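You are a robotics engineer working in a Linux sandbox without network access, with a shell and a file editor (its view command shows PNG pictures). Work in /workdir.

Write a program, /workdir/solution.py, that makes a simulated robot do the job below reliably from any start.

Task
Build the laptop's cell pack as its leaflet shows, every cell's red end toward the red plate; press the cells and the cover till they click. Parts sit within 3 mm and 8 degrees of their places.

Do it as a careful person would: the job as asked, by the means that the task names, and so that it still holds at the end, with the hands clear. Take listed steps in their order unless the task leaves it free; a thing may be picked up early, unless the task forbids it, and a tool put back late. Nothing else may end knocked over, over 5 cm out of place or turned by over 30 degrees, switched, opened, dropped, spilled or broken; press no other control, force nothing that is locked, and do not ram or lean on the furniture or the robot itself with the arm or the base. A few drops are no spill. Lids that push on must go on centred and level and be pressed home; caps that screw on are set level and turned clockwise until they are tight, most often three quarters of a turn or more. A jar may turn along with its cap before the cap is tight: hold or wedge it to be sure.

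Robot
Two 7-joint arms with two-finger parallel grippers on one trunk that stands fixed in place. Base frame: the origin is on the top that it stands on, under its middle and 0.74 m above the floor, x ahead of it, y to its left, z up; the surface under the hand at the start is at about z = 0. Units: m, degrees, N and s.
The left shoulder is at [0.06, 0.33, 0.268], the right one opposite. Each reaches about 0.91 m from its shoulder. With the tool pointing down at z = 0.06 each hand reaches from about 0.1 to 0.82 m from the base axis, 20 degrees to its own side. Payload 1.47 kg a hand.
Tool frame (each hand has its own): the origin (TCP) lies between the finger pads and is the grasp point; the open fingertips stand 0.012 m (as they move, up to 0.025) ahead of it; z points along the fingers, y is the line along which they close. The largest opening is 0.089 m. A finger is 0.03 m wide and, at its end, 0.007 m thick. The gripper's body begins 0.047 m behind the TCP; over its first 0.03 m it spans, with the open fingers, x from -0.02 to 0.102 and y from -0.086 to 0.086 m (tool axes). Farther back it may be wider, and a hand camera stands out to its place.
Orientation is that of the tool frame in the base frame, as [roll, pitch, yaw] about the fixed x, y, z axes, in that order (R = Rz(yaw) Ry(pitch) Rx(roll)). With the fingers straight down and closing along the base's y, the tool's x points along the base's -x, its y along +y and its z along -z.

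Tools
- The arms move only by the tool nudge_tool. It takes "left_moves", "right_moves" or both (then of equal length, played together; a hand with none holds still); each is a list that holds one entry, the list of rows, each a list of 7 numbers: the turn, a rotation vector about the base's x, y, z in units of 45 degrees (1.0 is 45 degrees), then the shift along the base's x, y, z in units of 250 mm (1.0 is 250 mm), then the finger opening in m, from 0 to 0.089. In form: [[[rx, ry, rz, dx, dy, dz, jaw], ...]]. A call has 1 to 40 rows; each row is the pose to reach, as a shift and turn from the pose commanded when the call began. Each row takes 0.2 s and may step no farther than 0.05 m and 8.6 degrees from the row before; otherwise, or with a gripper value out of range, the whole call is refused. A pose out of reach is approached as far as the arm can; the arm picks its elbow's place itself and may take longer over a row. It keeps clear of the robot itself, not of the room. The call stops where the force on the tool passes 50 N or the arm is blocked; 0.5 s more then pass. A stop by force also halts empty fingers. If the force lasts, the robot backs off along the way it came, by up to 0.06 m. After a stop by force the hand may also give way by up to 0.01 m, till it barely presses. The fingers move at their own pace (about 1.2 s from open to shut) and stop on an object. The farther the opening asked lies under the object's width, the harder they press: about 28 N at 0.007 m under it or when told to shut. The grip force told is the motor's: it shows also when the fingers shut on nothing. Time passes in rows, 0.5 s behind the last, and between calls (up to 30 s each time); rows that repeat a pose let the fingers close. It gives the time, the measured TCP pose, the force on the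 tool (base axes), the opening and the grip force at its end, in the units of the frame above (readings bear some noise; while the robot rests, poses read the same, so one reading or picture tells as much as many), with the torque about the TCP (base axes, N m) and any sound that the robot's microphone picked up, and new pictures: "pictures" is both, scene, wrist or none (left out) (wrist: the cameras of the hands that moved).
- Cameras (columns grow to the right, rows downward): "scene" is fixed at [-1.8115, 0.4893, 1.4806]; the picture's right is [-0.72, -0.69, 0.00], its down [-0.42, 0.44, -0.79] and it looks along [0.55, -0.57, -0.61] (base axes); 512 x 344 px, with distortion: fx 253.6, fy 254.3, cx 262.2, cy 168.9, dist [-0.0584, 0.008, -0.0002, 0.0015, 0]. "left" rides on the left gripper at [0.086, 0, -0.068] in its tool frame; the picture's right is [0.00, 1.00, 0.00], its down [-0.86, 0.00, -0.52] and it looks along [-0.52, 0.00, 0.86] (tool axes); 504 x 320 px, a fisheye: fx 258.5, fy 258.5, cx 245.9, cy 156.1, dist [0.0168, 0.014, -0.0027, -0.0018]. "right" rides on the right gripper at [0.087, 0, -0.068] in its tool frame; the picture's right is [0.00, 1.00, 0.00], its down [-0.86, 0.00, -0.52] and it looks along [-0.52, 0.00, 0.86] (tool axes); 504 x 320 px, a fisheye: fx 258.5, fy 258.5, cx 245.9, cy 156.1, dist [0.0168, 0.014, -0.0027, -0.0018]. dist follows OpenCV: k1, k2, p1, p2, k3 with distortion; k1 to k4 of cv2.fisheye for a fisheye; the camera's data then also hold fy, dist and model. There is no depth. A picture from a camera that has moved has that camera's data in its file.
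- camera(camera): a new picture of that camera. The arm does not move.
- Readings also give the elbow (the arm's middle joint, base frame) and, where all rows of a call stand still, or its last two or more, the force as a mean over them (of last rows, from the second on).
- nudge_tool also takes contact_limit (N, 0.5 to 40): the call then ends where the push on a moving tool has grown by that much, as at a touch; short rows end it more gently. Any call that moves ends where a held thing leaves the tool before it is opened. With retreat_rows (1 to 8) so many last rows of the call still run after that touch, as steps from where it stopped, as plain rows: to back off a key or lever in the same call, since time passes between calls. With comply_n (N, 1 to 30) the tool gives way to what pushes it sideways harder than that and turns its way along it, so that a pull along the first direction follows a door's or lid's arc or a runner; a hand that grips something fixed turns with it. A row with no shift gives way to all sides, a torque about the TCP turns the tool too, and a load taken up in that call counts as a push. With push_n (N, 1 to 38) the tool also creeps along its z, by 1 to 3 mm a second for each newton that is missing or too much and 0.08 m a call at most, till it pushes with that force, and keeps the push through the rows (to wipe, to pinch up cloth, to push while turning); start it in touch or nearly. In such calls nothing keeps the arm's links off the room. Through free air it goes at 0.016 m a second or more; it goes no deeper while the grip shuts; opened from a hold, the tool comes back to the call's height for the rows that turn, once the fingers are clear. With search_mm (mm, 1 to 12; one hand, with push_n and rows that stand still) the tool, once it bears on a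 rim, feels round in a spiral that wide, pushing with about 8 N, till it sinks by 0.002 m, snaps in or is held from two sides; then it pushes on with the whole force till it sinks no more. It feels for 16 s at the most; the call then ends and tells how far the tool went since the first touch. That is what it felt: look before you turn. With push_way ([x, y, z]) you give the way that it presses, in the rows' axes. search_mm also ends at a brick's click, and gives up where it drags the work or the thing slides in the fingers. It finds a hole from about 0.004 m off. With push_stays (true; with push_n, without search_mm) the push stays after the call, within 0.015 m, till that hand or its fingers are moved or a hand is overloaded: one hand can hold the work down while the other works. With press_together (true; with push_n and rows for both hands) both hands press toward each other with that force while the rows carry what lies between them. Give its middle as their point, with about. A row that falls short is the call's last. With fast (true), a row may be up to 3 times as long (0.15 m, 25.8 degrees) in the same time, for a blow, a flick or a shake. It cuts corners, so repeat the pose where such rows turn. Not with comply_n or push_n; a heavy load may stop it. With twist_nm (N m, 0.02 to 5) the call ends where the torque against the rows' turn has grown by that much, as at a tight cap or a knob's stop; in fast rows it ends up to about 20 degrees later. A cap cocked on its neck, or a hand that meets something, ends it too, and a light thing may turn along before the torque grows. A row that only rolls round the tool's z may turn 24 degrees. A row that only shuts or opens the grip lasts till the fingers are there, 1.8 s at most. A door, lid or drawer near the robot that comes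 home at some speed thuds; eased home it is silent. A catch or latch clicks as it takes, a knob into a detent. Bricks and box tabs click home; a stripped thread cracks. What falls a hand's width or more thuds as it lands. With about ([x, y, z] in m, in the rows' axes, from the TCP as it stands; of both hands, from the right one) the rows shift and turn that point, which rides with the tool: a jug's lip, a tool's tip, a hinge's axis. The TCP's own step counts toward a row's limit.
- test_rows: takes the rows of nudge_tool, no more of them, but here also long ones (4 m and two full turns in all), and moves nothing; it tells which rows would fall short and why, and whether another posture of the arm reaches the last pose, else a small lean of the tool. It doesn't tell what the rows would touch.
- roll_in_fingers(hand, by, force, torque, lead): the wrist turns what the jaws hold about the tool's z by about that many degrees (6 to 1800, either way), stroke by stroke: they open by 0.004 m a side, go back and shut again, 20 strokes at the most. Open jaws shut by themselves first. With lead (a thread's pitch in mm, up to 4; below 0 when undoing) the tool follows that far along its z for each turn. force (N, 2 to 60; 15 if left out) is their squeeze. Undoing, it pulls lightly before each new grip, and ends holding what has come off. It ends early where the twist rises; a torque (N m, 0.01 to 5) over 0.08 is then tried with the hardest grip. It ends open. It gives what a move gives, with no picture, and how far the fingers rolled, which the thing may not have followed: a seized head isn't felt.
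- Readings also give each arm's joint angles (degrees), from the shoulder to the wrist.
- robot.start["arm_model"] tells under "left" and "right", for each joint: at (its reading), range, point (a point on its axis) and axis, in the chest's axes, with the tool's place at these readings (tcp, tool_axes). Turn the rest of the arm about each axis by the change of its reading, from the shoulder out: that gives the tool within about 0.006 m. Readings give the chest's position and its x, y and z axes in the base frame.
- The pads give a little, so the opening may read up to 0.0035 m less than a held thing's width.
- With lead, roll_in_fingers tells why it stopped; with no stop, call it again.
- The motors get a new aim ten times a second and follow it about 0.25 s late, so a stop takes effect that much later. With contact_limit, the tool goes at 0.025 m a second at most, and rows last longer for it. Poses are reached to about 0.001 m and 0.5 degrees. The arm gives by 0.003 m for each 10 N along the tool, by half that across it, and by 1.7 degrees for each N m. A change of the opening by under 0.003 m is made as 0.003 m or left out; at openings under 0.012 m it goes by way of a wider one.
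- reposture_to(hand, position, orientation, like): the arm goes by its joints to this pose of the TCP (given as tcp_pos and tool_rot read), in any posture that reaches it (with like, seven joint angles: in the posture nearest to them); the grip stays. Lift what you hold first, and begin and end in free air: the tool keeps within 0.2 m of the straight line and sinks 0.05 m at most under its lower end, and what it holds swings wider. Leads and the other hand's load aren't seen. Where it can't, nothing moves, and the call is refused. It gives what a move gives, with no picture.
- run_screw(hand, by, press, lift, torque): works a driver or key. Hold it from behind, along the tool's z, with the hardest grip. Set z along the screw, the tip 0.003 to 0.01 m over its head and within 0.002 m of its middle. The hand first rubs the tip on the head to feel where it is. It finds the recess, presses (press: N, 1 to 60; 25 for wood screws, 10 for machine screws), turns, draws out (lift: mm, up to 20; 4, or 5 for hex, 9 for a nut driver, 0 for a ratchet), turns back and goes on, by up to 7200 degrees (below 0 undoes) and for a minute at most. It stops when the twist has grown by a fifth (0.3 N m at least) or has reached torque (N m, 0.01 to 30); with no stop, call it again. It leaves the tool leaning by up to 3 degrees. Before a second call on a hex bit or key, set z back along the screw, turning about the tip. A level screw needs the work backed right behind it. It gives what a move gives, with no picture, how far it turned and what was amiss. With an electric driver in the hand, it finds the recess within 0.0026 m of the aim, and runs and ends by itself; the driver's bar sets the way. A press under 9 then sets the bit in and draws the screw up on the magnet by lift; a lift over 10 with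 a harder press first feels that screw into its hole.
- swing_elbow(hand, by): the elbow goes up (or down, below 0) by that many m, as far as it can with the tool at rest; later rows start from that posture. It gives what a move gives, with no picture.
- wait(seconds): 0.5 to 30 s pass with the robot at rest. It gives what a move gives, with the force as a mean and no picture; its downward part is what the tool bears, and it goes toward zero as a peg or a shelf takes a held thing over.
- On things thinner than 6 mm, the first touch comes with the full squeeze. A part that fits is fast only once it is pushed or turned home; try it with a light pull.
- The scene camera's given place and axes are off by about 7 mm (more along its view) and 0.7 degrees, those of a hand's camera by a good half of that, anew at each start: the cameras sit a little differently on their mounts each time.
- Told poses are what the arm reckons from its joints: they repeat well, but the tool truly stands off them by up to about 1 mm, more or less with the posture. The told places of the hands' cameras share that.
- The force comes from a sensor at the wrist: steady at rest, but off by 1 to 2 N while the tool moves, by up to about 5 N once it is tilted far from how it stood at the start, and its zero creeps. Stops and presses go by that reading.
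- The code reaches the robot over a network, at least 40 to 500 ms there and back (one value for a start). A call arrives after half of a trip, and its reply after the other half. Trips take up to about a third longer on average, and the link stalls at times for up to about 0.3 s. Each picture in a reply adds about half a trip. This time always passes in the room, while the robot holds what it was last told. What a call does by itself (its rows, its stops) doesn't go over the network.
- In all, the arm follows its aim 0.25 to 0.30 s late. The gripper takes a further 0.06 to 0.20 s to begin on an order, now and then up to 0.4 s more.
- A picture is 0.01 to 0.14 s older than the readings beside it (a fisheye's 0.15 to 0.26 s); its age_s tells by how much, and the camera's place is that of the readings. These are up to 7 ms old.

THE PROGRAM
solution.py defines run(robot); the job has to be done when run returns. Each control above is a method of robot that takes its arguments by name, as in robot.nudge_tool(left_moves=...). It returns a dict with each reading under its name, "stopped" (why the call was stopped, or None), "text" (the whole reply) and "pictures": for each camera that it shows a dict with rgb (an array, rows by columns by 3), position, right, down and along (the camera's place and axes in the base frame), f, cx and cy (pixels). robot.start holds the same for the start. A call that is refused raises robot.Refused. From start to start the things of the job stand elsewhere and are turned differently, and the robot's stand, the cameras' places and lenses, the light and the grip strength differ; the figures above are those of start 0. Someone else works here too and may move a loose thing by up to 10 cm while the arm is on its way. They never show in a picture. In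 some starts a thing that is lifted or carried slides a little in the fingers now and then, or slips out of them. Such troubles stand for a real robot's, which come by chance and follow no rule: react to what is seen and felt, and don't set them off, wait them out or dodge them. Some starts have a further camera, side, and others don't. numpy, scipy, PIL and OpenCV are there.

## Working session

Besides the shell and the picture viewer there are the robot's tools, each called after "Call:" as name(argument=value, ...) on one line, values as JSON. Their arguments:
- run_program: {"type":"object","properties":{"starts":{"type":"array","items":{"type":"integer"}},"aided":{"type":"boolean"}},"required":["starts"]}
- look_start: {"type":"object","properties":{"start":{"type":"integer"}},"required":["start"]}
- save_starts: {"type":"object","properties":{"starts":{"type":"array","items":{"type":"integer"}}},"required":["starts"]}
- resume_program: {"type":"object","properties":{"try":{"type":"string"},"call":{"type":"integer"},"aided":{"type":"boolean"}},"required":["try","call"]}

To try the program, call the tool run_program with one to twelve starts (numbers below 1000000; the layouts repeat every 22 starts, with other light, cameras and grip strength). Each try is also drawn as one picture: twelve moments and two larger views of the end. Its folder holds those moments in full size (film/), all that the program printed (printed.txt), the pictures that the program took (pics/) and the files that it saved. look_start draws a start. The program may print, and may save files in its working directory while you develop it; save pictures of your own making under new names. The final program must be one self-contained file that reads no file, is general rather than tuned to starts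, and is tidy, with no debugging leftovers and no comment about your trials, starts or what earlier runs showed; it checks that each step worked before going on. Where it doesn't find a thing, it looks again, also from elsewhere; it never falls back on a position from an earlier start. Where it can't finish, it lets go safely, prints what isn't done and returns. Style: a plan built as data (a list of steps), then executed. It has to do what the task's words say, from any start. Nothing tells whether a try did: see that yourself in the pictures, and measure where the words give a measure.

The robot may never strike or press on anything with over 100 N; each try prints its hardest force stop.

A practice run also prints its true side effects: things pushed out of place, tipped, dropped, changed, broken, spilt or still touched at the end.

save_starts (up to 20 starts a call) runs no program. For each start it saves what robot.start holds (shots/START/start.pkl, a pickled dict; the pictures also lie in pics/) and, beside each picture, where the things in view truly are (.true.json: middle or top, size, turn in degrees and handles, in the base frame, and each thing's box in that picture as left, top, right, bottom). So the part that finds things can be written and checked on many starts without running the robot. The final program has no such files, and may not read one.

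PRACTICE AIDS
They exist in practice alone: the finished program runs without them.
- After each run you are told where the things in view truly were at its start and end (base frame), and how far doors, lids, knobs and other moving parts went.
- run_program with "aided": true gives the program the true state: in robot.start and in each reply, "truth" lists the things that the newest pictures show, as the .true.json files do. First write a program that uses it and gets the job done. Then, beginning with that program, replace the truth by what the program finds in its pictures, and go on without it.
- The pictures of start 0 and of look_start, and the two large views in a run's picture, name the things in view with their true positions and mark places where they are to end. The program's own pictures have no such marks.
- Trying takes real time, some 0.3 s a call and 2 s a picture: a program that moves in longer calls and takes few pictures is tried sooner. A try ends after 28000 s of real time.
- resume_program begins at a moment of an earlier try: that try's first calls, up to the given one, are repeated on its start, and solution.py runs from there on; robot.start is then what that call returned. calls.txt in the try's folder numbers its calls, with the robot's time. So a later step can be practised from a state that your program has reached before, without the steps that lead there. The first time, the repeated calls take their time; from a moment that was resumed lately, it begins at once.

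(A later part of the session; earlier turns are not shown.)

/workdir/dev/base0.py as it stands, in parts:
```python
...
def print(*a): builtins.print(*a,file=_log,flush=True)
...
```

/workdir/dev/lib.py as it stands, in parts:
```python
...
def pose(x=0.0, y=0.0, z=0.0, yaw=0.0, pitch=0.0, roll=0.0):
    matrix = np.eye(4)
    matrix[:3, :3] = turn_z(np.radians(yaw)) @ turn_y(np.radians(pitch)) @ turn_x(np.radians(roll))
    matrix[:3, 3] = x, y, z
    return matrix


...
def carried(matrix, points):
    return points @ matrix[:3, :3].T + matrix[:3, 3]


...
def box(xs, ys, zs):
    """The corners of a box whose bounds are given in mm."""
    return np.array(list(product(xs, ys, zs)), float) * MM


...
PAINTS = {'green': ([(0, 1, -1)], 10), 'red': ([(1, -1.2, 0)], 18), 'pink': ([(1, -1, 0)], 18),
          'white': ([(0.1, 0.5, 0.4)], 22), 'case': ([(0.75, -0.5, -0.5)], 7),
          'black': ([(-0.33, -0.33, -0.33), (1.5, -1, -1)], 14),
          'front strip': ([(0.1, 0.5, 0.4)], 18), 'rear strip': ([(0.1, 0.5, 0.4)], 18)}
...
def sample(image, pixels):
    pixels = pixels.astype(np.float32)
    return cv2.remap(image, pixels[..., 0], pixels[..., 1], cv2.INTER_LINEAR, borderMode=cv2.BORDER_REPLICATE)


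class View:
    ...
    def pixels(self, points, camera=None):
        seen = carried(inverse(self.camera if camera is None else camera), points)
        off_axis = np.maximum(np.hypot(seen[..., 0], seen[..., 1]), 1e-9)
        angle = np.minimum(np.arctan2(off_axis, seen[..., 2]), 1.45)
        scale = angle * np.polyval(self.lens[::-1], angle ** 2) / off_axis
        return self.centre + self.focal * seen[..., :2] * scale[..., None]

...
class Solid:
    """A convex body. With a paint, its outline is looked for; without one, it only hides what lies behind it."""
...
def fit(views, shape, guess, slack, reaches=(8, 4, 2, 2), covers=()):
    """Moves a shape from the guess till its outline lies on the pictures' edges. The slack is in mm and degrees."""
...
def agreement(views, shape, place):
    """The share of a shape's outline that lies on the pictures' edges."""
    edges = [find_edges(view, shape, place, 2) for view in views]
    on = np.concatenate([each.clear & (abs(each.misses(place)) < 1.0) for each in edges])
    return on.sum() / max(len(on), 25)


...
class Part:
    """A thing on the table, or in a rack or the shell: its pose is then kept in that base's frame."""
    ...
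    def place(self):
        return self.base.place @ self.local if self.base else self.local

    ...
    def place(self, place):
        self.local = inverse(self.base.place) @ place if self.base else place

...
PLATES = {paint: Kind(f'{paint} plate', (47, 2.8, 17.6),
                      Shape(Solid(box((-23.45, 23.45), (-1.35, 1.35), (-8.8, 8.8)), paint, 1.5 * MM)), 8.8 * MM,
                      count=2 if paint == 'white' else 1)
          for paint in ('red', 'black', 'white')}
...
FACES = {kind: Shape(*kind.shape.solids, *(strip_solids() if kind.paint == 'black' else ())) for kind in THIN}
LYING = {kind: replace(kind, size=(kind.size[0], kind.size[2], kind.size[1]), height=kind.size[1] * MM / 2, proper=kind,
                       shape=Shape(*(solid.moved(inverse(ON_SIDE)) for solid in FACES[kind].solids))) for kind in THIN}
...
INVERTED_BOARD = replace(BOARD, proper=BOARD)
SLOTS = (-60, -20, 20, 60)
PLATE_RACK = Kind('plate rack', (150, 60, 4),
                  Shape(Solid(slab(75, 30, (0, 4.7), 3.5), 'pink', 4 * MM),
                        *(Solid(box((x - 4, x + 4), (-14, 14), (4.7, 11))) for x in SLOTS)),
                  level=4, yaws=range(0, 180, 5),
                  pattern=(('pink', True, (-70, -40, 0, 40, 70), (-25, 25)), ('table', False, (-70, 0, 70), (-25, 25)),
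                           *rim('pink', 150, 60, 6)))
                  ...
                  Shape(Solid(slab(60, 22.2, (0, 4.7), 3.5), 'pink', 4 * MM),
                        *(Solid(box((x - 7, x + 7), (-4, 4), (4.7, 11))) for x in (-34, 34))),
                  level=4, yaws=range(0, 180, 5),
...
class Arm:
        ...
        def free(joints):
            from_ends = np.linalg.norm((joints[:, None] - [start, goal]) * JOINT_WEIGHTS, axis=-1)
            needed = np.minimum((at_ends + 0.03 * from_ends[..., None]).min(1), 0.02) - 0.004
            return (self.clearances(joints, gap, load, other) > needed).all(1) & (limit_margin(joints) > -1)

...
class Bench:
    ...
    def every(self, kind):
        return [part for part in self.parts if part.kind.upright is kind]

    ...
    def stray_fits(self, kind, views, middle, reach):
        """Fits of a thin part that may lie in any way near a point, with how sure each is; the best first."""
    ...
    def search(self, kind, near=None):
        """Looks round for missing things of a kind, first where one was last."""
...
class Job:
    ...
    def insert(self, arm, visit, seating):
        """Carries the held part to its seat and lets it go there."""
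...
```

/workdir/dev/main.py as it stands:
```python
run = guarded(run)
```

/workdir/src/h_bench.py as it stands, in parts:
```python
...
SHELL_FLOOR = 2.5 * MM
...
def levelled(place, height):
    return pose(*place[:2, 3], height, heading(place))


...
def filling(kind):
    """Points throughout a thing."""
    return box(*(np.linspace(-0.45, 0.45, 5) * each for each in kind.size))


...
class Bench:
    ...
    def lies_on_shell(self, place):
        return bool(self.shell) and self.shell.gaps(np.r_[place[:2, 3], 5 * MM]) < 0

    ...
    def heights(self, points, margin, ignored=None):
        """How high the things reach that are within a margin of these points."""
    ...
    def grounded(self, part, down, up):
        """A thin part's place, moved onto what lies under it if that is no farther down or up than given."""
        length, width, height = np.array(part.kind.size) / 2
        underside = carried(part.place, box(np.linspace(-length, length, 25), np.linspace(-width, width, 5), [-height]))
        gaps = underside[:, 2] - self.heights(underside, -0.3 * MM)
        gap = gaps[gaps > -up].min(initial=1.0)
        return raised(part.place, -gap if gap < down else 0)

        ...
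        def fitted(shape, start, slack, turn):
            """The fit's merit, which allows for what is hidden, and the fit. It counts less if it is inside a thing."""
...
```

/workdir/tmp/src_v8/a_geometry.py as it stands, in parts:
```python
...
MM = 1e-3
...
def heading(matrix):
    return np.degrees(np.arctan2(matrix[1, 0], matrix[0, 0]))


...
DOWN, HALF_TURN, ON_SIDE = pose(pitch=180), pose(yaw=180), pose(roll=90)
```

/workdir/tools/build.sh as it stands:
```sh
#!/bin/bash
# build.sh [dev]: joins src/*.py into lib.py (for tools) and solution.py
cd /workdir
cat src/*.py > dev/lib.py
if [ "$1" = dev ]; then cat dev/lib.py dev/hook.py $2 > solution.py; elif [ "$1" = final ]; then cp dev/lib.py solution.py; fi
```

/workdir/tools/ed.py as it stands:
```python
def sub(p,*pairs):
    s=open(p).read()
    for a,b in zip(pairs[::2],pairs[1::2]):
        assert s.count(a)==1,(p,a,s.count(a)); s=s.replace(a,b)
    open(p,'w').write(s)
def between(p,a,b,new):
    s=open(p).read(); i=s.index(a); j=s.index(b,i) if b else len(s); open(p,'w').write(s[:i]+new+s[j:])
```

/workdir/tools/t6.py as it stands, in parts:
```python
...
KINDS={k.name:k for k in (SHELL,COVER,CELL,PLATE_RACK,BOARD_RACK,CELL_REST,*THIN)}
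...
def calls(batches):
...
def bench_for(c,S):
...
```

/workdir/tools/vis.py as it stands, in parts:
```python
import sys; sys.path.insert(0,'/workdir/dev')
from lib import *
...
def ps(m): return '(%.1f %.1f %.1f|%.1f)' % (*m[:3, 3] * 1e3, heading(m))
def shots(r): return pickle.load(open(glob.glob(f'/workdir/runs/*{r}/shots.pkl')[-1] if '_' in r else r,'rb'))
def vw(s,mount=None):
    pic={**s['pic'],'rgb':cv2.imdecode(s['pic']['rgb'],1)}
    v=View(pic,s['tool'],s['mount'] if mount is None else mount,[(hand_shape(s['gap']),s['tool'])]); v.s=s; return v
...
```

View /workdir/tmp/m.png

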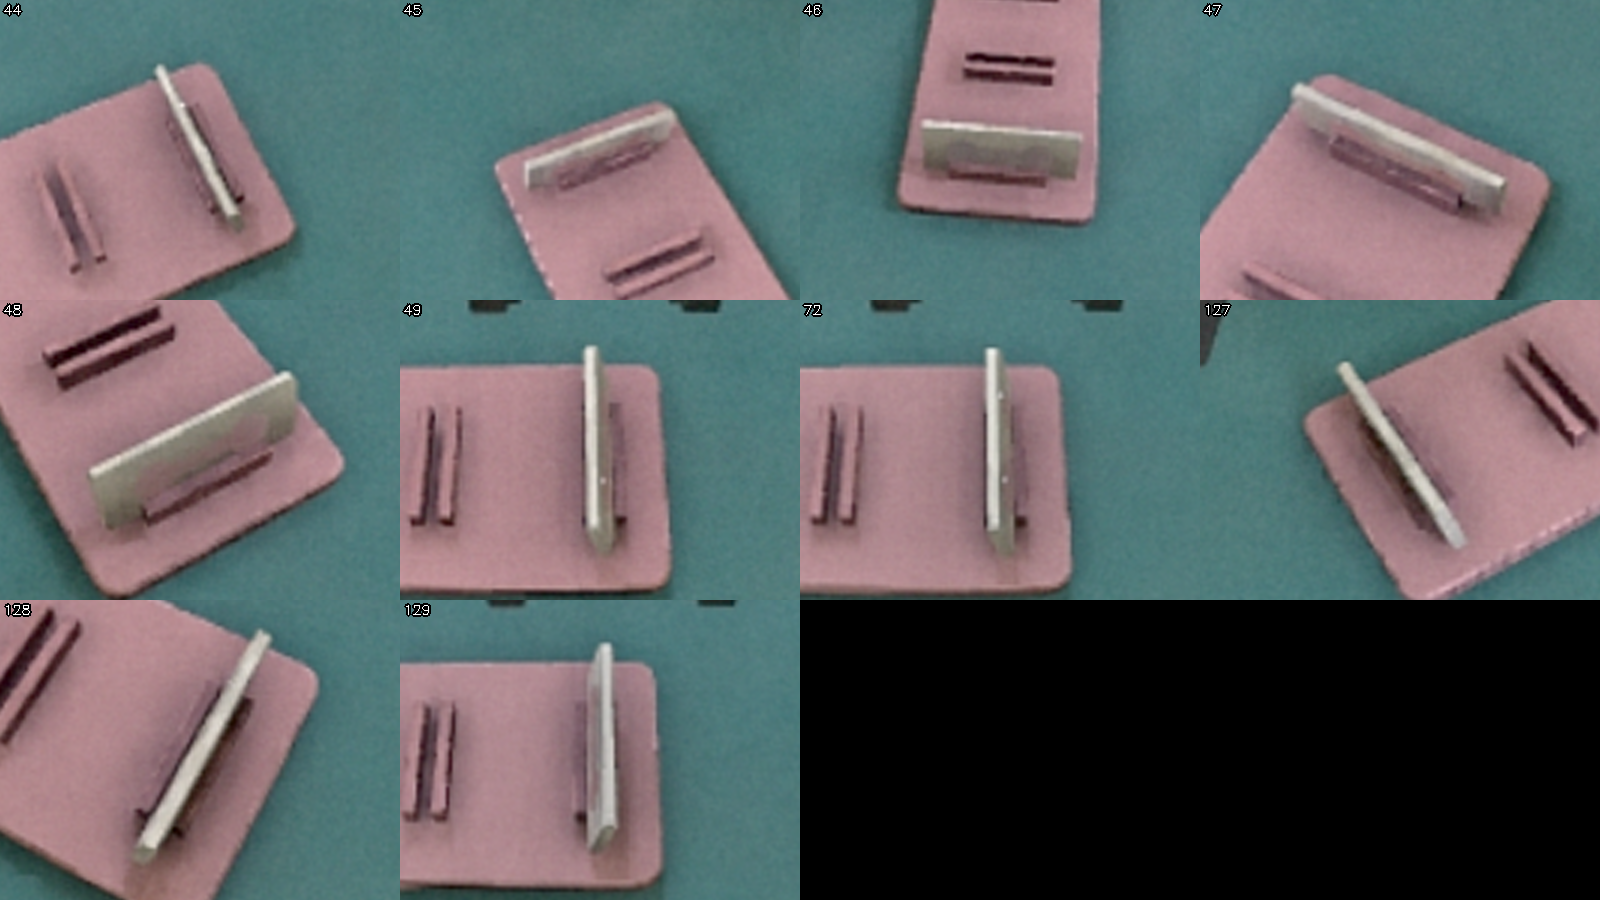

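```bash
cd /workdir && cat > tmp/v2.py <<'E'
import sys; sys.path.insert(0,'/workdir/tools')
from vis import *
import lib
S=shots('051_start49')
W=PLATES['white']
rack=pose(.4028,.1632,0,99.2)
def slot(lean): return rack@pose(.060,0,.005,90)@pose(roll=lean)@pose(z=.0088)
cov=[(PLATE_RACK.opaque,rack)]
def test():
  for ids in ([44,45,46,47,48],[55,56,57,58,59],[67,68,69,70,71],[49],[72],[60]):
    V=[vw(S[n]) for n in ids]; out=[]
    for lean in (-35,-24,-12,0,12,24,35):
        f=fit(V,W.shape,slot(lean),(5,5,.5,0,0,8) if len(ids)>1 else (3,2,.2,0,0,3),(6,4,2,2),cov if len(ids)>1 else ())
        out.append('%d: %.2f/%.2f y%.1f'%(lean,f.match,agreement(V,W.shape,f.place),f.place[1,3]*1e3))
    f=fit(V,W.shape,slot(25),(5,5,5,20,8,8),(6,4,2,2),cov)
    print(ids[0],' | '.join(out),'free %.2f'%f.match,ps(f.place),'%.0f'%np.degrees(np.arcsin(f.place[2,1])))
test()
for mix,least in (([(0.1,.5,.4),(-.5,.8,0)],22),([(0.1,.5,.4),(-.6,1,-.2)],22),([(0.1,.5,.4),(-1,1,0)],22)):
    lib.PAINTS['white']=(mix,least); print(mix); test()
v=vw(S[48]); c=v.pixels(carried(slot(12),box([-18,18],[0],[-5,0,5]))); print(sample(v.rgb,c[None])); print(sample(v.rgb,v.pixels(carried(rack,box([40],[0,10],[4.7])))[None]))
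E
python3 tmp/v2.py
```

```text
44 -35: 0.12/0.15 y218.9 | -24: 0.57/0.33 y222.6 | -12: 0.73/0.64 y221.1 | 0: 0.72/0.44 y219.4 | 12: 0.37/0.33 y219.9 | 24: 0.18/0.18 y228.2 | 35: 0.21/0.21 y227.6 free 0.23 (395.1 226.8 15.2|-171.2) 34
55 -35: 0.11/0.09 y218.0 | -24: 0.57/0.23 y222.5 | -12: 0.68/0.51 y221.1 | 0: 0.67/0.41 y219.5 | 12: 0.16/0.18 y222.1 | 24: 0.23/0.18 y226.1 | 35: 0.23/0.22 y225.8 free 0.25 (389.9 227.4 17.8|-170.8) 29
67 -35: 0.18/0.32 y220.0 | -24: 0.66/0.34 y222.5 | -12: 0.71/0.57 y221.3 | 0: 0.67/0.45 y219.6 | 12: 0.20/0.25 y225.8 | 24: 0.26/0.20 y226.2 | 35: 0.23/0.24 y224.6 free 0.26 (392.0 221.9 11.2|-170.7) 51
49 -35: 0.33/0.33 y214.7 | -24: 0.34/0.34 y215.7 | -12: 0.66/0.66 y221.2 | 0: 0.82/0.80 y219.4 | 12: 0.58/0.46 y221.1 | 24: 0.32/0.33 y223.4 | 35: 0.37/0.37 y229.3 free 0.63 (393.2 226.9 14.4|-170.3) 63
72 -35: 0.33/0.34 y215.0 | -24: 0.32/0.33 y216.1 | -12: 0.63/0.62 y221.4 | 0: 0.80/0.80 y219.6 | 12: 0.53/0.42 y220.9 | 24: 0.33/0.33 y223.3 | 35: 0.35/0.34 y228.9 free 0.62 (393.3 227.0 14.4|-170.7) 62
60 -35: 0.33/0.33 y214.8 | -24: 0.33/0.33 y215.9 | -12: 0.61/0.61 y221.5 | 0: 0.79/0.79 y219.6 | 12: 0.52/0.45 y220.9 | 24: 0.32/0.33 y223.1 | 35: 0.34/0.33 y228.7 free 0.58 (393.1 226.9 14.2|-170.6) 62
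[(0.1, 0.5, 0.4), (-0.5, 0.8, 0)]
44 -35: 0.12/0.15 y218.9 | -24: 0.57/0.33 y222.6 | -12: 0.74/0.63 y221.1 | 0: 0.72/0.44 y219.4 | 12: 0.37/0.33 y219.9 | 24: 0.18/0.18 y228.2 | 35: 0.21/0.21 y227.6 free 0.23 (395.1 226.8 15.2|-171.2) 34
55 -35: 0.12/0.09 y218.0 | -24: 0.58/0.23 y222.5 | -12: 0.68/0.52 y221.1 | 0: 0.68/0.42 y219.5 | 12: 0.16/0.18 y222.1 | 24: 0.23/0.18 y226.1 | 35: 0.23/0.22 y225.8 free 0.25 (389.9 227.4 17.8|-170.8) 29
67 -35: 0.18/0.32 y220.0 | -24: 0.66/0.34 y222.5 | -12: 0.71/0.57 y221.3 | 0: 0.68/0.44 y219.6 | 12: 0.20/0.25 y225.8 | 24: 0.26/0.20 y226.2 | 35: 0.23/0.24 y224.6 free 0.26 (392.0 221.9 11.2|-170.7) 51
49 -35: 0.33/0.33 y214.7 | -24: 0.34/0.34 y215.7 | -12: 0.66/0.66 y221.2 | 0: 0.82/0.80 y219.4 | 12: 0.58/0.46 y221.1 | 24: 0.32/0.33 y223.4 | 35: 0.37/0.37 y229.3 free 0.63 (393.2 226.9 14.4|-170.3) 63
72 -35: 0.33/0.34 y215.0 | -24: 0.32/0.33 y216.1 | -12: 0.63/0.62 y221.4 | 0: 0.80/0.80 y219.6 | 12: 0.53/0.42 y220.9 | 24: 0.33/0.33 y223.3 | 35: 0.35/0.34 y228.9 free 0.62 (393.3 227.0 14.4|-170.7) 62
60 -35: 0.33/0.33 y214.8 | -24: 0.33/0.33 y215.9 | -12: 0.61/0.61 y221.5 | 0: 0.79/0.79 y219.6 | 12: 0.52/0.45 y220.9 | 24: 0.32/0.33 y223.1 | 35: 0.34/0.33 y228.7 free 0.58 (393.1 226.9 14.2|-170.6) 62
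[(0.1, 0.5, 0.4), (-0.6, 1, -0.2)]
44 -35: 0.11/0.14 y218.9 | -24: 0.59/0.33 y222.5 | -12: 0.75/0.65 y221.1 | 0: 0.74/0.45 y219.4 | 12: 0.36/0.33 y219.9 | 24: 0.18/0.18 y228.2 | 35: 0.21/0.21 y227.6 free 0.22 (395.1 226.8 15.2|-171.3) 34
55 -35: 0.13/0.10 y218.0 | -24: 0.60/0.23 y222.5 | -12: 0.75/0.57 y221.1 | 0: 0.74/0.46 y219.5 | 12: 0.41/0.36 y219.9 | 24: 0.23/0.18 y226.1 | 35: 0.23/0.22 y225.8 free 0.27 (391.4 227.6 17.8|-170.6) 28
67 -35: 0.17/0.32 y220.0 | -24: 0.66/0.36 y222.5 | -12: 0.74/0.59 y221.3 | 0: 0.72/0.47 y219.6 | 12: 0.19/0.25 y225.7 | 24: 0.26/0.20 y226.2 | 35: 0.23/0.23 y224.7 free 0.26 (392.0 221.9 11.2|-170.7) 50
49 -35: 0.33/0.33 y214.7 | -24: 0.34/0.34 y215.7 | -12: 0.68/0.68 y221.2 | 0: 0.82/0.80 y219.4 | 12: 0.59/0.46 y221.0 | 24: 0.32/0.33 y223.4 | 35: 0.37/0.37 y229.3 free 0.63 (393.2 226.9 14.4|-170.3) 63
72 -35: 0.33/0.34 y215.0 | -24: 0.32/0.33 y216.1 | -12: 0.68/0.65 y221.4 | 0: 0.80/0.80 y219.6 | 12: 0.55/0.45 y220.9 | 24: 0.33/0.33 y223.3 | 35: 0.35/0.34 y228.9 free 0.62 (393.3 227.0 14.4|-170.7) 62
60 -35: 0.33/0.33 y214.8 | -24: 0.33/0.33 y215.9 | -12: 0.61/0.61 y221.5 | 0: 0.79/0.79 y219.6 | 12: 0.52/0.45 y220.9 | 24: 0.32/0.33 y223.1 | 35: 0.34/0.33 y228.7 free 0.58 (393.2 226.9 14.2|-170.6) 62
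[(0.1, 0.5, 0.4), (-1, 1, 0)]
44 -35: 0.24/0.28 y218.3 | -24: 0.68/0.34 y222.5 | -12: 0.91/0.77 y221.1 | 0: 0.83/0.52 y219.4 | 12: 0.40/0.36 y219.8 | 24: 0.22/0.26 y227.3 | 35: 0.23/0.23 y227.3 free 0.27 (392.1 226.6 15.0|-171.7) 32
55 -35: 0.22/0.18 y218.2 | -24: 0.67/0.32 y222.5 | -12: 0.92/0.72 y221.1 | 0: 0.83/0.54 y219.5 | 12: 0.29/0.29 y222.4 | 24: 0.23/0.18 y226.1 | 35: 0.30/0.27 y225.4 free 0.38 (392.3 223.2 9.2|-170.6) 35
67 -35: 0.28/0.39 y220.0 | -24: 0.69/0.44 y222.5 | -12: 0.89/0.70 y221.3 | 0: 0.81/0.55 y219.6 | 12: 0.16/0.17 y224.4 | 24: 0.26/0.22 y226.2 | 35: 0.26/0.27 y224.8 free 0.35 (392.5 223.1 9.5|-170.9) 37
49 -35: 0.33/0.33 y214.6 | -24: 0.34/0.34 y215.7 | -12: 0.76/0.77 y221.2 | 0: 0.82/0.80 y219.4 | 12: 0.63/0.48 y221.0 | 24: 0.38/0.38 y222.8 | 35: 0.33/0.33 y229.0 free 0.63 (393.4 226.9 13.9|-170.2) 64
72 -35: 0.33/0.34 y215.0 | -24: 0.33/0.33 y216.1 | -12: 0.71/0.72 y221.4 | 0: 0.80/0.80 y219.6 | 12: 0.59/0.46 y220.9 | 24: 0.34/0.34 y223.5 | 35: 0.35/0.34 y228.9 free 0.62 (393.3 227.0 14.4|-170.7) 62
60 -35: 0.33/0.33 y214.8 | -24: 0.33/0.33 y215.9 | -12: 0.71/0.70 y221.4 | 0: 0.80/0.80 y219.6 | 12: 0.57/0.41 y220.8 | 24: 0.33/0.34 y223.1 | 35: 0.35/0.34 y228.7 free 0.60 (393.2 227.0 14.2|-170.5) 62
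[[[67.45 58.89 47.94]
  [73.35 64.51 53.01]
  [88.   76.65 63.85]
  [78.03 68.36 58.92]
  [77.56 69.28 58.89]
  [92.34 84.38 72.27]]]
[[[141.28  97.34 104.09]
  [141.8   96.12 104.62]]]
```

```bash
cd /workdir && ls tools tmp | head -120; ls runs | tail -40; du -sh runs
```

```text
tmp:
a.txt
b.txt
cal.pkl
dump.txt
e1.py
e10.py
e11.py
e2.py
e3.py
e4.py
e5.py
e6.py
e7.py
e8.py
e9.py
exp.py
lib_old.py
lib_v3.py
m.png
m2.png
src_v1
src_v2
src_v3
src_v4
src_v5
src_v6
src_v7
src_v8
t.py
t6_far.txt
t6_new.txt
t6_old.txt
truth0.pkl
truth1.pkl
truth10.pkl
truth11.pkl
truth12.pkl
truth13.pkl
truth14.pkl
truth15.pkl
truth16.pkl
truth17.pkl
truth18.pkl
truth19.pkl
truth2.pkl
truth20.pkl
truth21.pkl
truth22.pkl
truth23.pkl
truth3.pkl
truth4.pkl
truth5.pkl
truth6.pkl
truth7.pkl
truth8.pkl
truth9.pkl
v1.py
v2.py
views.pkl

tools:
b0.py
b1.py
build.sh
c0.py
c1.py
c2.py
c3.py
c4.py
col0.py
dump.py
ed.py
f0.py
feas.py
g0.py
g1.py
h0.py
h1.py
h2.py
h3.py
k0.py
k1.py
k2.py
k3.py
lay.py
lg.sh
ls.py
mk13.py
mont.py
p0.py
r0.py
r1.py
r2.py
r3.py
rep.sh
rp.py
seats.py
see.py
sh.py
t0.py
t1.py
t10.py
t11.py
t2.py
t3.py
t4.py
t5.py
t6.py
t6s.py
t7.py
t8.py
t9.py
unused.py
v0.py
v1.py
v2.py
v3.py
v4.py
vis.py
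044_start18
044_start21
044_start7
045_start15
045_start16
045_start18
045_start19
045_start20
045_start21
045_start34
046_start40
046_start41
046_start42
046_start43
046_start44
046_start45
047_start13
047_start3
047_start9
048_start1
048_start3
048_start6
048_start9
049_start13
049_start2
049_start6
050_start46
050_start47
050_start48
050_start49
050_start50
050_start51
050_start52
050_start53
051_start47
051_start49
051_start54
051_start55
051_start56
051_start57
5.6G	runs
```

```bash
cd /workdir && head -50 tools/t6.py; echo ------; head -30 tools/t6s.py; echo -----; cat tools/t11.py; cat tools/ed.py; df -h . | tail -1
```

```text
# replays stray_fits on stored calls
from vis import *
import lib,sys
NAMES = {'guard board': 'guard', 'red plate': 'red con', 'black plate': 'black con', 'white plate': 'white con'}
KINDS={k.name:k for k in (SHELL,COVER,CELL,PLATE_RACK,BOARD_RACK,CELL_REST,*THIN)}
class B: pass
STANDS={}
def calls(batches):
    for b in batches:
        for d in sorted(glob.glob(f'/workdir/runs/{b}*')):
            try: S=shots(d.split('/')[-1])
            except Exception: continue
            import re
            STANDS[id(S)]=[pose(float(x)/1e3,float(y)/1e3,0,float(a)) for x,y,a in re.findall(r'\((\S+) (\S+) \S+\|(\S+?)\)',[l for l in open(d+'/log.txt') if '   room ' in l][0])]
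            for i,s in enumerate(S):
                for c in s.get('stray',[]): yield d.split('/')[-1],i,c,S
def bench_for(c,S):
    import re
    c['stands']=STANDS[id(S)]
    body=B(); body.room=Room(); body.room.stands=c['stands']; body.room.walls=np.array([2.,2.]); body.random=np.random.default_rng(0)
    bench=Bench(body); bench.parts=[Part(KINDS[n],p) for n,p in c['parts']]
    if not bench.every(BOARD) and c['kind']!='guard board': bench.parts+=[Part(BOARD,pose(z=.014),r) for r in bench.every(BOARD_RACK)]
    views=[vw(S[n]) for n in c['views']]
    for v in views: v.covers+=[(STAND.shape,p) for p in c['stands']]
    return bench,views
def truth(c,S,bench):
    ts=[t for n in c['views'] for t in S[n]['truth'] if NAMES[c['kind']] in t['name'] and 'centre' in t]
    ts=[t for t in ts if not any(p.kind.name==c['kind'] and np.linalg.norm(p.place[:3,3]-t['centre'])<.006 for p in bench.parts)]
    return min(ts,key=lambda t:np.linalg.norm(np.array(t['centre'])-c['middle']),default=None)
def tl(p): return np.degrees(np.arccos(min(1,abs(p[2,2]))))
if __name__=='__main__':
    only=sys.argv[2] if len(sys.argv)>2 else ''; mode=sys.argv[3] if len(sys.argv)>3 else 'close'
    for r,i,c,S in calls(sys.argv[1].split(',')):
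        if only not in c['kind'] or (c['reach']<.05)!=(mode=='close') or not c['views']: continue
        bench,views=bench_for(c,S); t=truth(c,S,bench); t0=time.time()
        fits=bench.stray_fits(KINDS[c['kind']],views,c['middle'],c['reach'])
        there=t and abs(np.array(t['centre'])-c['middle'])[:2].max()<c['reach']+.01
        good=[(a,f) for a,f in fits if there and np.linalg.norm(f.place[:3,3]-t['centre'])<.012]
        bad=[(a,f) for a,f in fits if not t or np.linalg.norm(f.place[:3,3]-t['centre'])>.025]
        g=good[0] if good else None
        print(r[:3],r[9:],i,c['kind'][:5],(f"z{t['centre'][2]*1e3:.0f} t{min(t['tilt'],180-t['tilt'])}" if there else '-'),
              (f"GOOD {g[0]:.2f} m{g[1].match:.2f} e{np.linalg.norm(g[1].place[:3,3]-t['centre'])*1e3:.1f} t{tl(g[1].place):.0f}" + ('' if g[1] is fits[0][1] else ' NOTFIRST') if g else 'MISSED' if there else ''),
              f"bad {bad[0][0]:.2f} m{bad[0][1].match:.2f}" if bad else '',flush=True)
------
import sys,re
# summary of t6 output: anomalies only
rows=[l.rstrip() for l in open(sys.argv[1])]; seen={}; ok=0; out=[]
for l in rows:
    m=re.search(r' t(\d+) GOOD ([\d.]+) m([\d.]+) e([\d.]+) t(\d+)',l)
    if m and abs(int(m[1])-int(m[5]))<=6 and float(m[4])<3 and float(m[2])>.27 and float(m[3])>.55 and 'NOTF' not in l: ok+=1; continue
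    if not m and 'MISS' not in l and (not re.search(r'bad ([\d.]+)',l) or float(re.search(r'bad ([\d.]+)',l)[1])<.12): ok+=1; continue
    k=re.sub(r' \d+ (red|black|white|guard)',r' \1',l.split('GOOD')[0]); seen[k]=seen.get(k,0)+1
    if seen[k]<3: out.append(l)
print(ok,'fine of',len(rows)); print('\n'.join(out))
-----
# cell height errors, old against new
from t6 import *
sys.path.insert(0,'/workdir/tmp'); import lib_old
rng=np.random.default_rng(0); E=[]
N={'shell':'SHELL','cell rest':'CELL_REST','plate rack':'PLATE_RACK','board rack':'BOARD_RACK'}
for d in sorted(glob.glob('/workdir/runs/045*')+glob.glob('/workdir/runs/03[01]*')):
    r=d.split('/')[-1]; S=shots(r); seen={}
    for i,s in enumerate(S):
        for t in s['truth']:
            for k in N:
                if k in t['name'] and 'centre' in t: seen[k,round(t['centre'][1],1) if k=='cell rest' else 0]=t
        if not s['tag'].startswith('cell') or s['held'] or s['tool'][2,3]>.11 or not .026<s['gap']<.037: continue
        ts=[t for t in s['truth'] if 'lithium' in t['name'] and 'centre' in t]
        if not ts: continue
        t=min(ts,key=lambda t:np.linalg.norm(s['tool'][:2,3]-t['centre'][:2]))
        if np.linalg.norm(s['tool'][:2,3]-t['centre'][:2])>.035: continue
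        g=pose(*(np.array(t['centre'][:2])+rng.normal(0,.002,2)),.0092,t['yaw']); e=[]
        for L in (lib_old,lib):
            body=B(); body.room=L.Room(); body.room.stands=[]; b=L.Bench(body)
            b.parts=[L.Part(getattr(L,N[k]),pose(*x['centre'][:2],0,x['yaw'])) for (k,_),x in seen.items()]
            f=b.measure(L.CELL,[vw(s)],slid(g)); e+=[(f.place[2,3]-t['centre'][2])*1e3,f.match]
        E.append(e)
        if max(abs(e[0]),abs(e[2]))>2: print(r,i,'z%.0f'%(t['centre'][2]*1e3),np.round(e,2))
E=np.array(E); print(len(E),(abs(E[:,[0,2]])>2).sum(0))
def sub(p,*pairs):
    s=open(p).read()
    for a,b in zip(pairs[::2],pairs[1::2]):
        assert s.count(a)==1,(p,a,s.count(a)); s=s.replace(a,b)
    open(p,'w').write(s)
def between(p,a,b,new):
    s=open(p).read(); i=s.index(a); j=s.index(b,i) if b else len(s); open(p,'w').write(s[:i]+new+s[j:])
/dev/vda        252G  7.2G   74G   9% /
```

```bash
cd /workdir/tools && (timeout 560 python3 t6.py 045,046,049,050,051 '' close > ../tmp/t6_a.txt 2>&1; python3 t6s.py ../tmp/t6_a.txt; wc -l ../tmp/t6_a.txt)
```

```text
53 fine of 79
045 34 50 white z14 t0 GOOD 0.10 m0.53 e9.1 t42
045 34 57 white z7 t90 GOOD 0.51 m0.80 e0.3 t83
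045 34 71 white -  bad 0.35 m0.80
049 6 62 black z9 t0 GOOD 0.25 m0.74 e0.9 t0
050 47 33 black z14 t0 GOOD 0.15 m0.64 e0.3 t0 bad 0.04 m0.38
050 47 37 black z14 t0 GOOD 0.17 m0.67 e0.6 t0 bad 0.03 m0.39
050 47 70 guard z14 t0 GOOD 0.13 m0.68 e1.1 t0
050 50 66 guard z14 t0 GOOD 0.14 m0.74 e0.6 t0 bad 0.04 m0.45
051 49 43 white z14 t12 GOOD 0.11 m0.54 e5.4 t46
051 49 48 white z14 t12 GOOD 0.12 m0.58 e5.0 t46
79 ../tmp/t6_a.txt
```

```bash
cd /workdir && cp -r src tmp/src_v9 && python3 - <<'E'
import sys; sys.path.insert(0,'tools')
from ed import *
between('src/h_bench.py',"        merit, free = fitted(FACES[kind], guess","    def stray_fits",'''        free = [fitted(FACES[kind], guess, (5, 5, 5, 20, 8, 8), pose())]
        rough = free[0][1].place
        body, level = carried(rough, filling(kind)), levelled(rough, rough[2, 3])
        propped = self.heights(body, 5 * MM).max() > body[:, 2].min() + MM
        top = carried(rough, [0, 0, np.copysign(kind.height, rough[2, 2])])
        free += [fitted(FACES[kind], pose(*top, heading(rough), roll=roll) @ pose(z=-kind.height),
                        (5, 5, 2, 2, 2, 8), pose()) for roll in (0, 12, -12) if propped]
        starts = [(shape, self.grounded(Part(each, level), 9 * MM, 9 * MM), turn)
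                  for each, shape, turn in ((kind, FACES[kind], pose()), (LYING[kind], LYING[kind].shape, ON_SIDE))]
        if self.lies_on_shell(level):
            starts.append((FACES[kind], levelled(level, SHELL_FLOOR + kind.height), pose()))
        fits = [fitted(shape, start, (5, 5, 0.5, 0, 0, 8), turn) for shape, start, turn in starts]
        fits += [(merit - (0.04 if propped else 0.15), found) for merit, found in free]
        return max(fits, key=lambda each: each[0])[1]

''')
E
sed -n 1,70p src/a_geometry.py; tools/build.sh; cd tools;  (timeout 560 python3 t6.py 045,046,049,050,051 '' close > ../tmp/t6_b.txt 2>&1; python3 t6s.py ../tmp/t6_b.txt; diff ../tmp/t6_a.txt ../tmp/t6_b.txt)
```

```text
"""Builds the laptop's cell pack: contact plates, guard board, six cells, cover.

PLAN lists the steps in the leaflet's order. The hands' cameras are calibrated on the table's things, and each thing
is found by its colours and then measured by fitting its outline. A step takes its part with whichever arm suits,
looks again at part and shell from close by, lowers the part by touch, feels that it lies in its seat and, for the
cells and the cover, presses till the click is heard. What has been moved or has slipped is looked for and taken anew.

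Poses are 4 x 4 matrices in the base frame; lengths are in m, angles in degrees, joint angles in radians.
"""
from contextlib import suppress
from copy import copy
from dataclasses import dataclass, field, replace
from functools import cached_property, partial
from itertools import product

import cv2
import numpy as np
from scipy.sparse.csgraph import dijkstra
from scipy.spatial import ConvexHull
from scipy.spatial.transform import Rotation

MM = 1e-3


class Trouble(Exception):
    """A step did not go as it should; it may be tried again. The weight is how many of its tries that uses up."""

    def __init__(self, message, weight=1):
        super().__init__(message)
        self.weight = weight


# ---------------------------------------------------------------- geometry

def pose(x=0.0, y=0.0, z=0.0, yaw=0.0, pitch=0.0, roll=0.0):
    matrix = np.eye(4)
    matrix[:3, :3] = turn_z(np.radians(yaw)) @ turn_y(np.radians(pitch)) @ turn_x(np.radians(roll))
    matrix[:3, 3] = x, y, z
    return matrix


def turn_about(axis, angle):
    """Rotation matrices about the x, y or z axis (0, 1, 2) for any array of angles in radians."""
    i, j = (axis + 1) % 3, (axis + 2) % 3
    matrix = np.zeros(np.shape(angle) + (3, 3))
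    matrix[..., axis, axis] = 1.0
    matrix[..., i, i] = matrix[..., j, j] = np.cos(angle)
    matrix[..., j, i] = np.sin(angle)
    matrix[..., i, j] = -matrix[..., j, i]
    return matrix


def turn_x(angle):
    return turn_about(0, angle)


def turn_y(angle):
    return turn_about(1, angle)


def turn_z(angle):
    return turn_about(2, angle)


def small_move(step):
    """The pose for three shifts in mm and a rotation vector in degrees."""
    matrix = np.eye(4)
    matrix[:3, :3] = cv2.Rodrigues(np.radians(np.asarray(step[3:], float)))[0]
    matrix[:3, 3] = np.asarray(step[:3]) * MM
    return matrix
53 fine of 79
045 34 50 white z14 t0 GOOD 0.16 m0.58 e1.3 t8
045 34 57 white z7 t90 GOOD 0.51 m0.80 e0.3 t83
045 34 71 white -  bad 0.35 m0.80
049 6 62 black z9 t0 GOOD 0.25 m0.74 e0.9 t0
050 47 33 black z14 t0 GOOD 0.15 m0.64 e0.3 t0 bad 0.04 m0.38
050 47 37 black z14 t0 GOOD 0.17 m0.67 e0.6 t0 bad 0.03 m0.39
050 47 70 guard z14 t0 GOOD 0.13 m0.68 e1.1 t0
050 50 66 guard z14 t0 GOOD 0.14 m0.74 e0.6 t0 bad 0.04 m0.45
051 49 43 white z14 t12 GOOD 0.08 m0.44 e1.6 t1
051 49 48 white z14 t12 GOOD 0.12 m0.58 e5.0 t46
5c5
< 045 34 50 white z14 t0 GOOD 0.10 m0.53 e9.1 t42 
---
> 045 34 50 white z14 t0 GOOD 0.16 m0.58 e1.3 t8 
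61c61
< 051 49 43 white z14 t12 GOOD 0.11 m0.54 e5.4 t46 
---
> 051 49 43 white z14 t12 GOOD 0.08 m0.44 e1.6 t1 
66c66
< 051 49 71 white z14 t12 GOOD 0.12 m0.52 e3.6 t15 
---
> 051 49 71 white z14 t12 GOOD 0.12 m0.50 e3.4 t13 
72,73c72,73
< 051 49 103 white z14 t12 GOOD 0.10 m0.48 e4.2 t42 
< 051 49 109 white z14 t12 GOOD 0.10 m0.47 e3.5 t15 bad 0.03 m0.36
---
> 051 49 103 white z14 t12 GOOD 0.08 m0.41 e1.4 t1 
> 051 49 109 white z14 t12 GOOD 0.09 m0.45 e1.7 t1 bad 0.03 m0.36
```

```bash
cd /workdir/tools && cat > ../tmp/v3.py <<'E'
import sys; sys.path.insert(0,'/workdir/tools')
from t6 import *
import lib
_f=lib.fit
def f(views,shape,start,slack,*a):
    r=_f(views,shape,start,slack,*a)
    print('   ',ps(start),'%.0f'%np.degrees(np.arcsin(start[2,1])),'->',ps(r.place),'%.0f'%np.degrees(np.arcsin(r.place[2,1])),'%.2f %.2f'%(r.match,agreement(views,shape,r.place)))
    return r
lib.fit=f
for r,i,c,S in calls(['051']):
    if r.endswith('49') and i in (48,):
        bench,views=bench_for(c,S); print(i,[ps(p.place) for p in bench.every(PLATE_RACK)])
        fits=bench.stray_fits(KINDS[c['kind']],views,c['middle'],c['reach'])
        print([('%.2f %.2f'%(a,x.match),ps(x.place)) for a,x in fits])
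E
python3 ../tmp/v3.py
```

```text
48 ['(402.8 163.4 0.0|99.2)']
    (392.2 222.4 15.0|9.3) 23 -> (392.8 220.9 13.3|8.9) 10 0.74 0.59
    (393.0 219.3 13.1|8.9) 0 -> (392.5 219.3 12.8|9.1) -0 0.71 0.44
    (392.7 221.1 13.3|8.9) 12 -> (392.8 221.0 13.3|8.9) 11 0.74 0.61
    (393.3 217.5 13.3|8.9) -12 -> (392.5 217.7 12.9|9.1) -12 0.69 0.43
    (392.8 220.9 19.8|8.9) 0 -> (391.8 221.7 17.7|9.5) 0 0.42 0.34
    (392.8 220.9 12.4|8.9) 0 -> (391.2 221.9 12.4|9.0) 0 0.29 0.33
    (391.5 225.1 16.6|9.3) 57 -> (391.8 225.1 16.5|9.2) 46 0.60 0.58
    (392.7 218.8 13.8|9.2) 0 -> (392.5 219.3 12.8|9.1) -0 0.71 0.44
    (392.4 220.6 14.0|9.2) 12 -> (392.8 220.9 13.3|8.9) 11 0.74 0.61
    (393.0 217.0 14.0|9.2) -12 -> (392.6 217.7 12.9|9.1) -12 0.69 0.43
    (391.8 225.1 19.8|9.2) 0 -> (393.8 226.1 20.4|9.0) 0 0.33 0.30
    (391.8 225.1 12.4|9.2) 0 -> (391.2 221.9 12.4|9.0) 0 0.29 0.33
    (393.0 212.8 18.8|8.7) -78 -> (396.0 212.5 18.3|9.1) -56 0.41 0.38
    (396.0 212.5 13.5|9.1) 0 -> (397.5 213.6 13.5|10.9) 0 0.11 0.09
    (396.0 212.5 12.4|9.1) 0 -> (392.5 216.4 12.5|9.3) 0 0.24 0.22
    (406.9 225.6 12.9|13.7) 23 -> (408.5 223.7 13.3|8.8) 13 0.39 0.39
    (408.9 221.8 13.1|8.8) 0 -> (414.5 222.8 12.6|8.8) 0 0.30 0.20
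    (408.6 223.6 13.3|8.8) 12 -> (406.3 223.3 13.3|8.8) 12 0.44 0.43
    (409.1 220.0 13.3|8.8) -12 -> (413.8 221.1 12.9|8.9) -12 0.30 0.20
    (408.5 223.7 19.8|8.8) 0 -> (406.8 224.2 18.0|8.9) 0 0.24 0.21
    (408.5 223.7 12.4|8.8) 0 -> (411.2 225.1 12.2|8.8) 0 0.15 0.16
[('0.12 0.58', '(391.8 225.1 16.5|9.2)'), ('0.09 0.44', '(392.5 219.3 12.8|9.1)'), ('0.05 0.38', '(396.0 212.5 18.3|9.1)'), ('0.03 0.41', '(406.3 223.3 13.3|8.8)')]
```

```bash
cd /workdir && python3 - <<'E'
import sys; sys.path.insert(0,'tools')
from ed import *
sub('src/e_shapes.py',"*(Solid(box((x - 4, x + 4), (-14, 14), (4.7, 11))) for x in SLOTS)),",
"*(Solid(box(x + side, (-14, 14), (4.7, 11))) for x in SLOTS for side in SLOT_SIDES)),",
"*(Solid(box((x - 7, x + 7), (-4, 4), (4.7, 11))) for x in (-34, 34))),",
"*(Solid(box((x - 7, x + 7), side, (4.7, 11))) for x in (-34, 34) for side in SLOT_SIDES)),",
"SLOTS = (-60, -20, 20, 60)\n","SLOTS = (-60, -20, 20, 60)\nSLOT_SIDES = np.array([(-4, -1.8), (1.8, 4)])\n")
E
cp tmp/t6_a.txt tmp/t6_a0.txt
mkdir -p tmp/old/dev && cat tmp/src_v9/*.py > tmp/old/dev/lib.py && tools/build.sh && cd tools && sed 's#/workdir/dev#/workdir/tmp/old/dev#' vis.py > ../tmp/old/vis.py && cp t6.py ../tmp/old/ && ls ../runs | cut -c1-3 | uniq -c | tail -25 | tr '\n' ' '
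B=036,037,038,039,040,041,042,043,044,045,046,047,048,049,050,051
(cd ../tmp/old && nohup python3 t6.py $B '' close > ../t6_a.txt 2>&1 &) ; timeout 570 python3 t6.py $B '' close > ../tmp/t6_b.txt 2>&1; wc -l ../tmp/t6_[ab].txt
```

```text
      1 027       1 028       1 029       6 030       6 031       1 032       8 033       4 034       1 035       1 036       4 037       4 038       1 039       1 040       1 041       1 042       4 043       3 044       7 045       6 046       3 047       4 048       3 049       8 050       6 051    8 ../tmp/t6_a.txt
   8 ../tmp/t6_b.txt
  16 total
```

```bash
cd /workdir/tools && cat ../tmp/t6_b.txt | tail -8; sed -i 's/^            STANDS\[id(S)\]=\(.*\)\[0\])\]$/            try: STANDS[id(S)]=\1[0])]\n            except IndexError: STANDS[id(S)]=[]/' t6.py && sed -n 10,18p t6.py && cp t6.py ../tmp/old/
B=037,038,043,044,045,046,047,048,049,050,051
(cd ../tmp/old && nohup python3 t6.py $B '' close > ../t6_a.txt 2>&1 &) ; timeout 570 python3 t6.py $B '' close > ../tmp/t6_b.txt 2>&1; wc -l ../tmp/t6_[ab].txt
```

```text
Traceback (most recent call last):
  File "/workdir/tools/t6.py", line 33, in <module>
    for r,i,c,S in calls(sys.argv[1].split(',')):
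                   ~~~~~^^^^^^^^^^^^^^^^^^^^^^^^
  File "/workdir/tools/t6.py", line 14, in calls
    STANDS[id(S)]=[pose(float(x)/1e3,float(y)/1e3,0,float(a)) for x,y,a in re.findall(r'\((\S+) (\S+) \S+\|(\S+?)\)',[l for l in open(d+'/log.txt') if '   room ' in l][0])]
                                                                                                                     ~~~~~~~~~~~~~~~~~~~~~~~~~~~~~~~~~~~~~~~~~~~~~~~~~~^^^
IndexError: list index out of range
        for d in sorted(glob.glob(f'/workdir/runs/{b}*')):
            try: S=shots(d.split('/')[-1])
            except Exception: continue
            import re
            try: STANDS[id(S)]=[pose(float(x)/1e3,float(y)/1e3,0,float(a)) for x,y,a in re.findall(r'\((\S+) (\S+) \S+\|(\S+?)\)',[l for l in open(d+'/log.txt') if '   room ' in l][0])]
            except IndexError: STANDS[id(S)]=[]
            for i,s in enumerate(S):
                for c in s.get('stray',[]): yield d.split('/')[-1],i,c,S
def bench_for(c,S):
  320 ../tmp/t6_a.txt
  230 ../tmp/t6_b.txt
  550 total
```

```bash
cd /workdir/tools; pgrep -af t6.py; wc -l ../tmp/t6_[ab].txt; tail -2 ../tmp/t6_a.txt; tail -2 ../tmp/t6_b.txt; diff -r ../src ../tmp/src_v9 | head -60
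```

```text
  428 ../tmp/t6_a.txt
  230 ../tmp/t6_b.txt
  658 total
051 49 128 white z14 t12 GOOD 0.21 m0.66 e0.8 t14 
051 49 135 white z9 t0 GOOD 0.34 m0.84 e0.7 t0 
047 13 135 guard z9 t0 GOOD 0.44 m0.83 e0.6 t0 bad 0.09 m0.46
047 3 28 red p z13 t90 GOOD 0.73 m0.95 e1.6 t90 bad 0.03 m0.26
diff -r ../src/e_shapes.py ../tmp/src_v9/e_shapes.py
159d158
< SLOT_SIDES = np.array([(-4, -1.8), (1.8, 4)])
162c161
<                         *(Solid(box(x + side, (-14, 14), (4.7, 11))) for x in SLOTS for side in SLOT_SIDES)),
---
>                         *(Solid(box((x - 4, x + 4), (-14, 14), (4.7, 11))) for x in SLOTS)),
168c167
<                         *(Solid(box((x - 7, x + 7), side, (4.7, 11))) for x in (-34, 34) for side in SLOT_SIDES)),
---
>                         *(Solid(box((x - 7, x + 7), (-4, 4), (4.7, 11))) for x in (-34, 34))),
diff -r ../src/h_bench.py ../tmp/src_v9/h_bench.py
206,208c206,207
<         free = [fitted(FACES[kind], guess, (5, 5, 5, 20, 8, 8), pose())]
<         rough = free[0][1].place
<         body, level = carried(rough, filling(kind)), levelled(rough, rough[2, 3])
---
>         merit, free = fitted(FACES[kind], guess, (5, 5, 5, 20, 8, 8), pose())
>         body, level = carried(free.place, filling(kind)), levelled(free.place, free.place[2, 3])
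210,212d208
<         top = carried(rough, [0, 0, np.copysign(kind.height, rough[2, 2])])
<         free += [fitted(FACES[kind], pose(*top, heading(rough), roll=roll) @ pose(z=-kind.height),
<                         (5, 5, 2, 2, 2, 8), pose()) for roll in (0, 12, -12) if propped]
218,219c214
<         fits += [(merit - (0.04 if propped else 0.15), found) for merit, found in free]
<         return max(fits, key=lambda each: each[0])[1]
---
>         return max(fits + [(merit - (0.04 if propped else 0.15), free)], key=lambda each: each[0])[1]
```

```bash
cd /workdir/tools && (nohup python3 t6.py 047 '' close > ../tmp/t6_c.txt 2>&1 &); timeout 560 python3 t6.py 048,049,050,051 '' close > ../tmp/t6_d.txt 2>&1; pgrep -af t6.py; cat > ../tmp/cmp.py <<'E'
import re,sys
def load(fs):
    d={}
    for f in fs:
        for l in open(f):
            p=l.split(); d[tuple(p[:3])]=l.rstrip()
    return d
a=load(['../tmp/t6_a.txt']); b=load(['../tmp/t6_b.txt','../tmp/t6_c.txt','../tmp/t6_d.txt'])
def q(l):
    m=re.search(r' t(\d+) GOOD ([\d.]+) m([\d.]+) e([\d.]+) t(\d+)',l); bad=re.search(r'bad ([\d.]+)',l)
    return (abs(int(m[1])-int(m[5])),float(m[2]),float(m[4])) if m else (99,0,99), float(bad[1]) if bad else 0
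n=0
for k in a:
    if k in b:
        n+=1; (x,bx),(y,by)=q(a[k]),q(b[k])
        if abs(x[0]-y[0])>3 or abs(x[1]-y[1])>.04 or abs(x[2]-y[2])>1 or by>bx+.03 and by>.09: print(a[k],' => ',' '.join(b[k].split()[3:]))
print(n,len(a))
E
python3 ../tmp/cmp.py
```

```text
037 20 128 white z14 t0 GOOD 0.17 m0.61 e2.9 t22 bad 0.01 m0.26  =>  white z14 t0 GOOD 0.24 m0.72 e1.1 t2 bad 0.01 m0.27
038 7 73 black z14 t0 GOOD 0.10 m0.56 e1.8 t0 bad 0.02 m0.28  =>  black z14 t0 GOOD 0.16 m0.71 e1.0 t2 bad 0.02 m0.28
045 34 50 white z14 t0 GOOD 0.10 m0.53 e9.1 t42  =>  white z14 t0 GOOD 0.20 m0.65 e0.6 t0
048 9 28 red p z14 t0 GOOD 0.12 m0.44 e0.6 t2  =>  red p z14 t0 GOOD 0.24 m0.62 e0.7 t0
048 9 33 red p z14 t0 GOOD 0.13 m0.45 e0.5 t0  =>  red p z14 t0 GOOD 0.26 m0.64 e0.5 t0
048 9 39 red p z14 t0 GOOD 0.11 m0.42 e1.0 t2  =>  red p z14 t0 GOOD 0.21 m0.59 e1.0 t0
048 9 45 red p z14 t0 GOOD 0.15 m0.48 e0.9 t1  =>  red p z14 t0 GOOD 0.31 m0.69 e1.0 t0
050 47 33 black z14 t0 GOOD 0.15 m0.64 e0.3 t0 bad 0.04 m0.38  =>  black z14 t0 GOOD 0.19 m0.72 e1.0 t0 bad 0.04 m0.38
050 47 37 black z14 t0 GOOD 0.17 m0.67 e0.6 t0 bad 0.03 m0.39  =>  black z14 t0 GOOD 0.23 m0.78 e1.3 t0 bad 0.03 m0.39
051 49 43 white z14 t12 GOOD 0.11 m0.54 e5.4 t46  =>  white z14 t12 GOOD 0.16 m0.61 e1.6 t12
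051 49 48 white z14 t12 GOOD 0.12 m0.58 e5.0 t46  =>  white z14 t12 GOOD 0.17 m0.61 e0.7 t11
051 49 65 white z14 t12 GOOD 0.11 m0.49 e1.0 t12  =>  white z14 t12 GOOD 0.20 m0.68 e1.2 t12
051 49 71 white z14 t12 GOOD 0.12 m0.52 e3.6 t15  =>  white z14 t12 GOOD 0.15 m0.56 e0.8 t12
051 49 77 white z14 t12 GOOD 0.10 m0.48 e3.6 t15 bad 0.05 m0.48  =>  white z14 t12 GOOD 0.15 m0.58 e1.0 t12 bad 0.03 m0.39
051 49 93 white z14 t12 GOOD 0.08 m0.41 e1.8 t0 bad 0.01 m0.23  =>  white z14 t12 GOOD 0.11 m0.50 e0.9 t12 bad 0.01 m0.23
051 49 103 white z14 t12 GOOD 0.10 m0.48 e4.2 t42  =>  white z14 t12 GOOD 0.13 m0.53 e0.7 t11
051 49 109 white z14 t12 GOOD 0.10 m0.47 e3.5 t15 bad 0.03 m0.36  =>  white z14 t12 GOOD 0.13 m0.54 e0.9 t12 bad 0.03 m0.37
423 423
```

```bash
cd /workdir && cp -r src tmp/src_v10 && tools/build.sh dev dev/main.py && python3 tools/unused.py; python3 -m py_compile solution.py && echo ok
```

```text
unused globally: ['_', 'run']
undefined: set()
long: [] blank3: 0
ok
```

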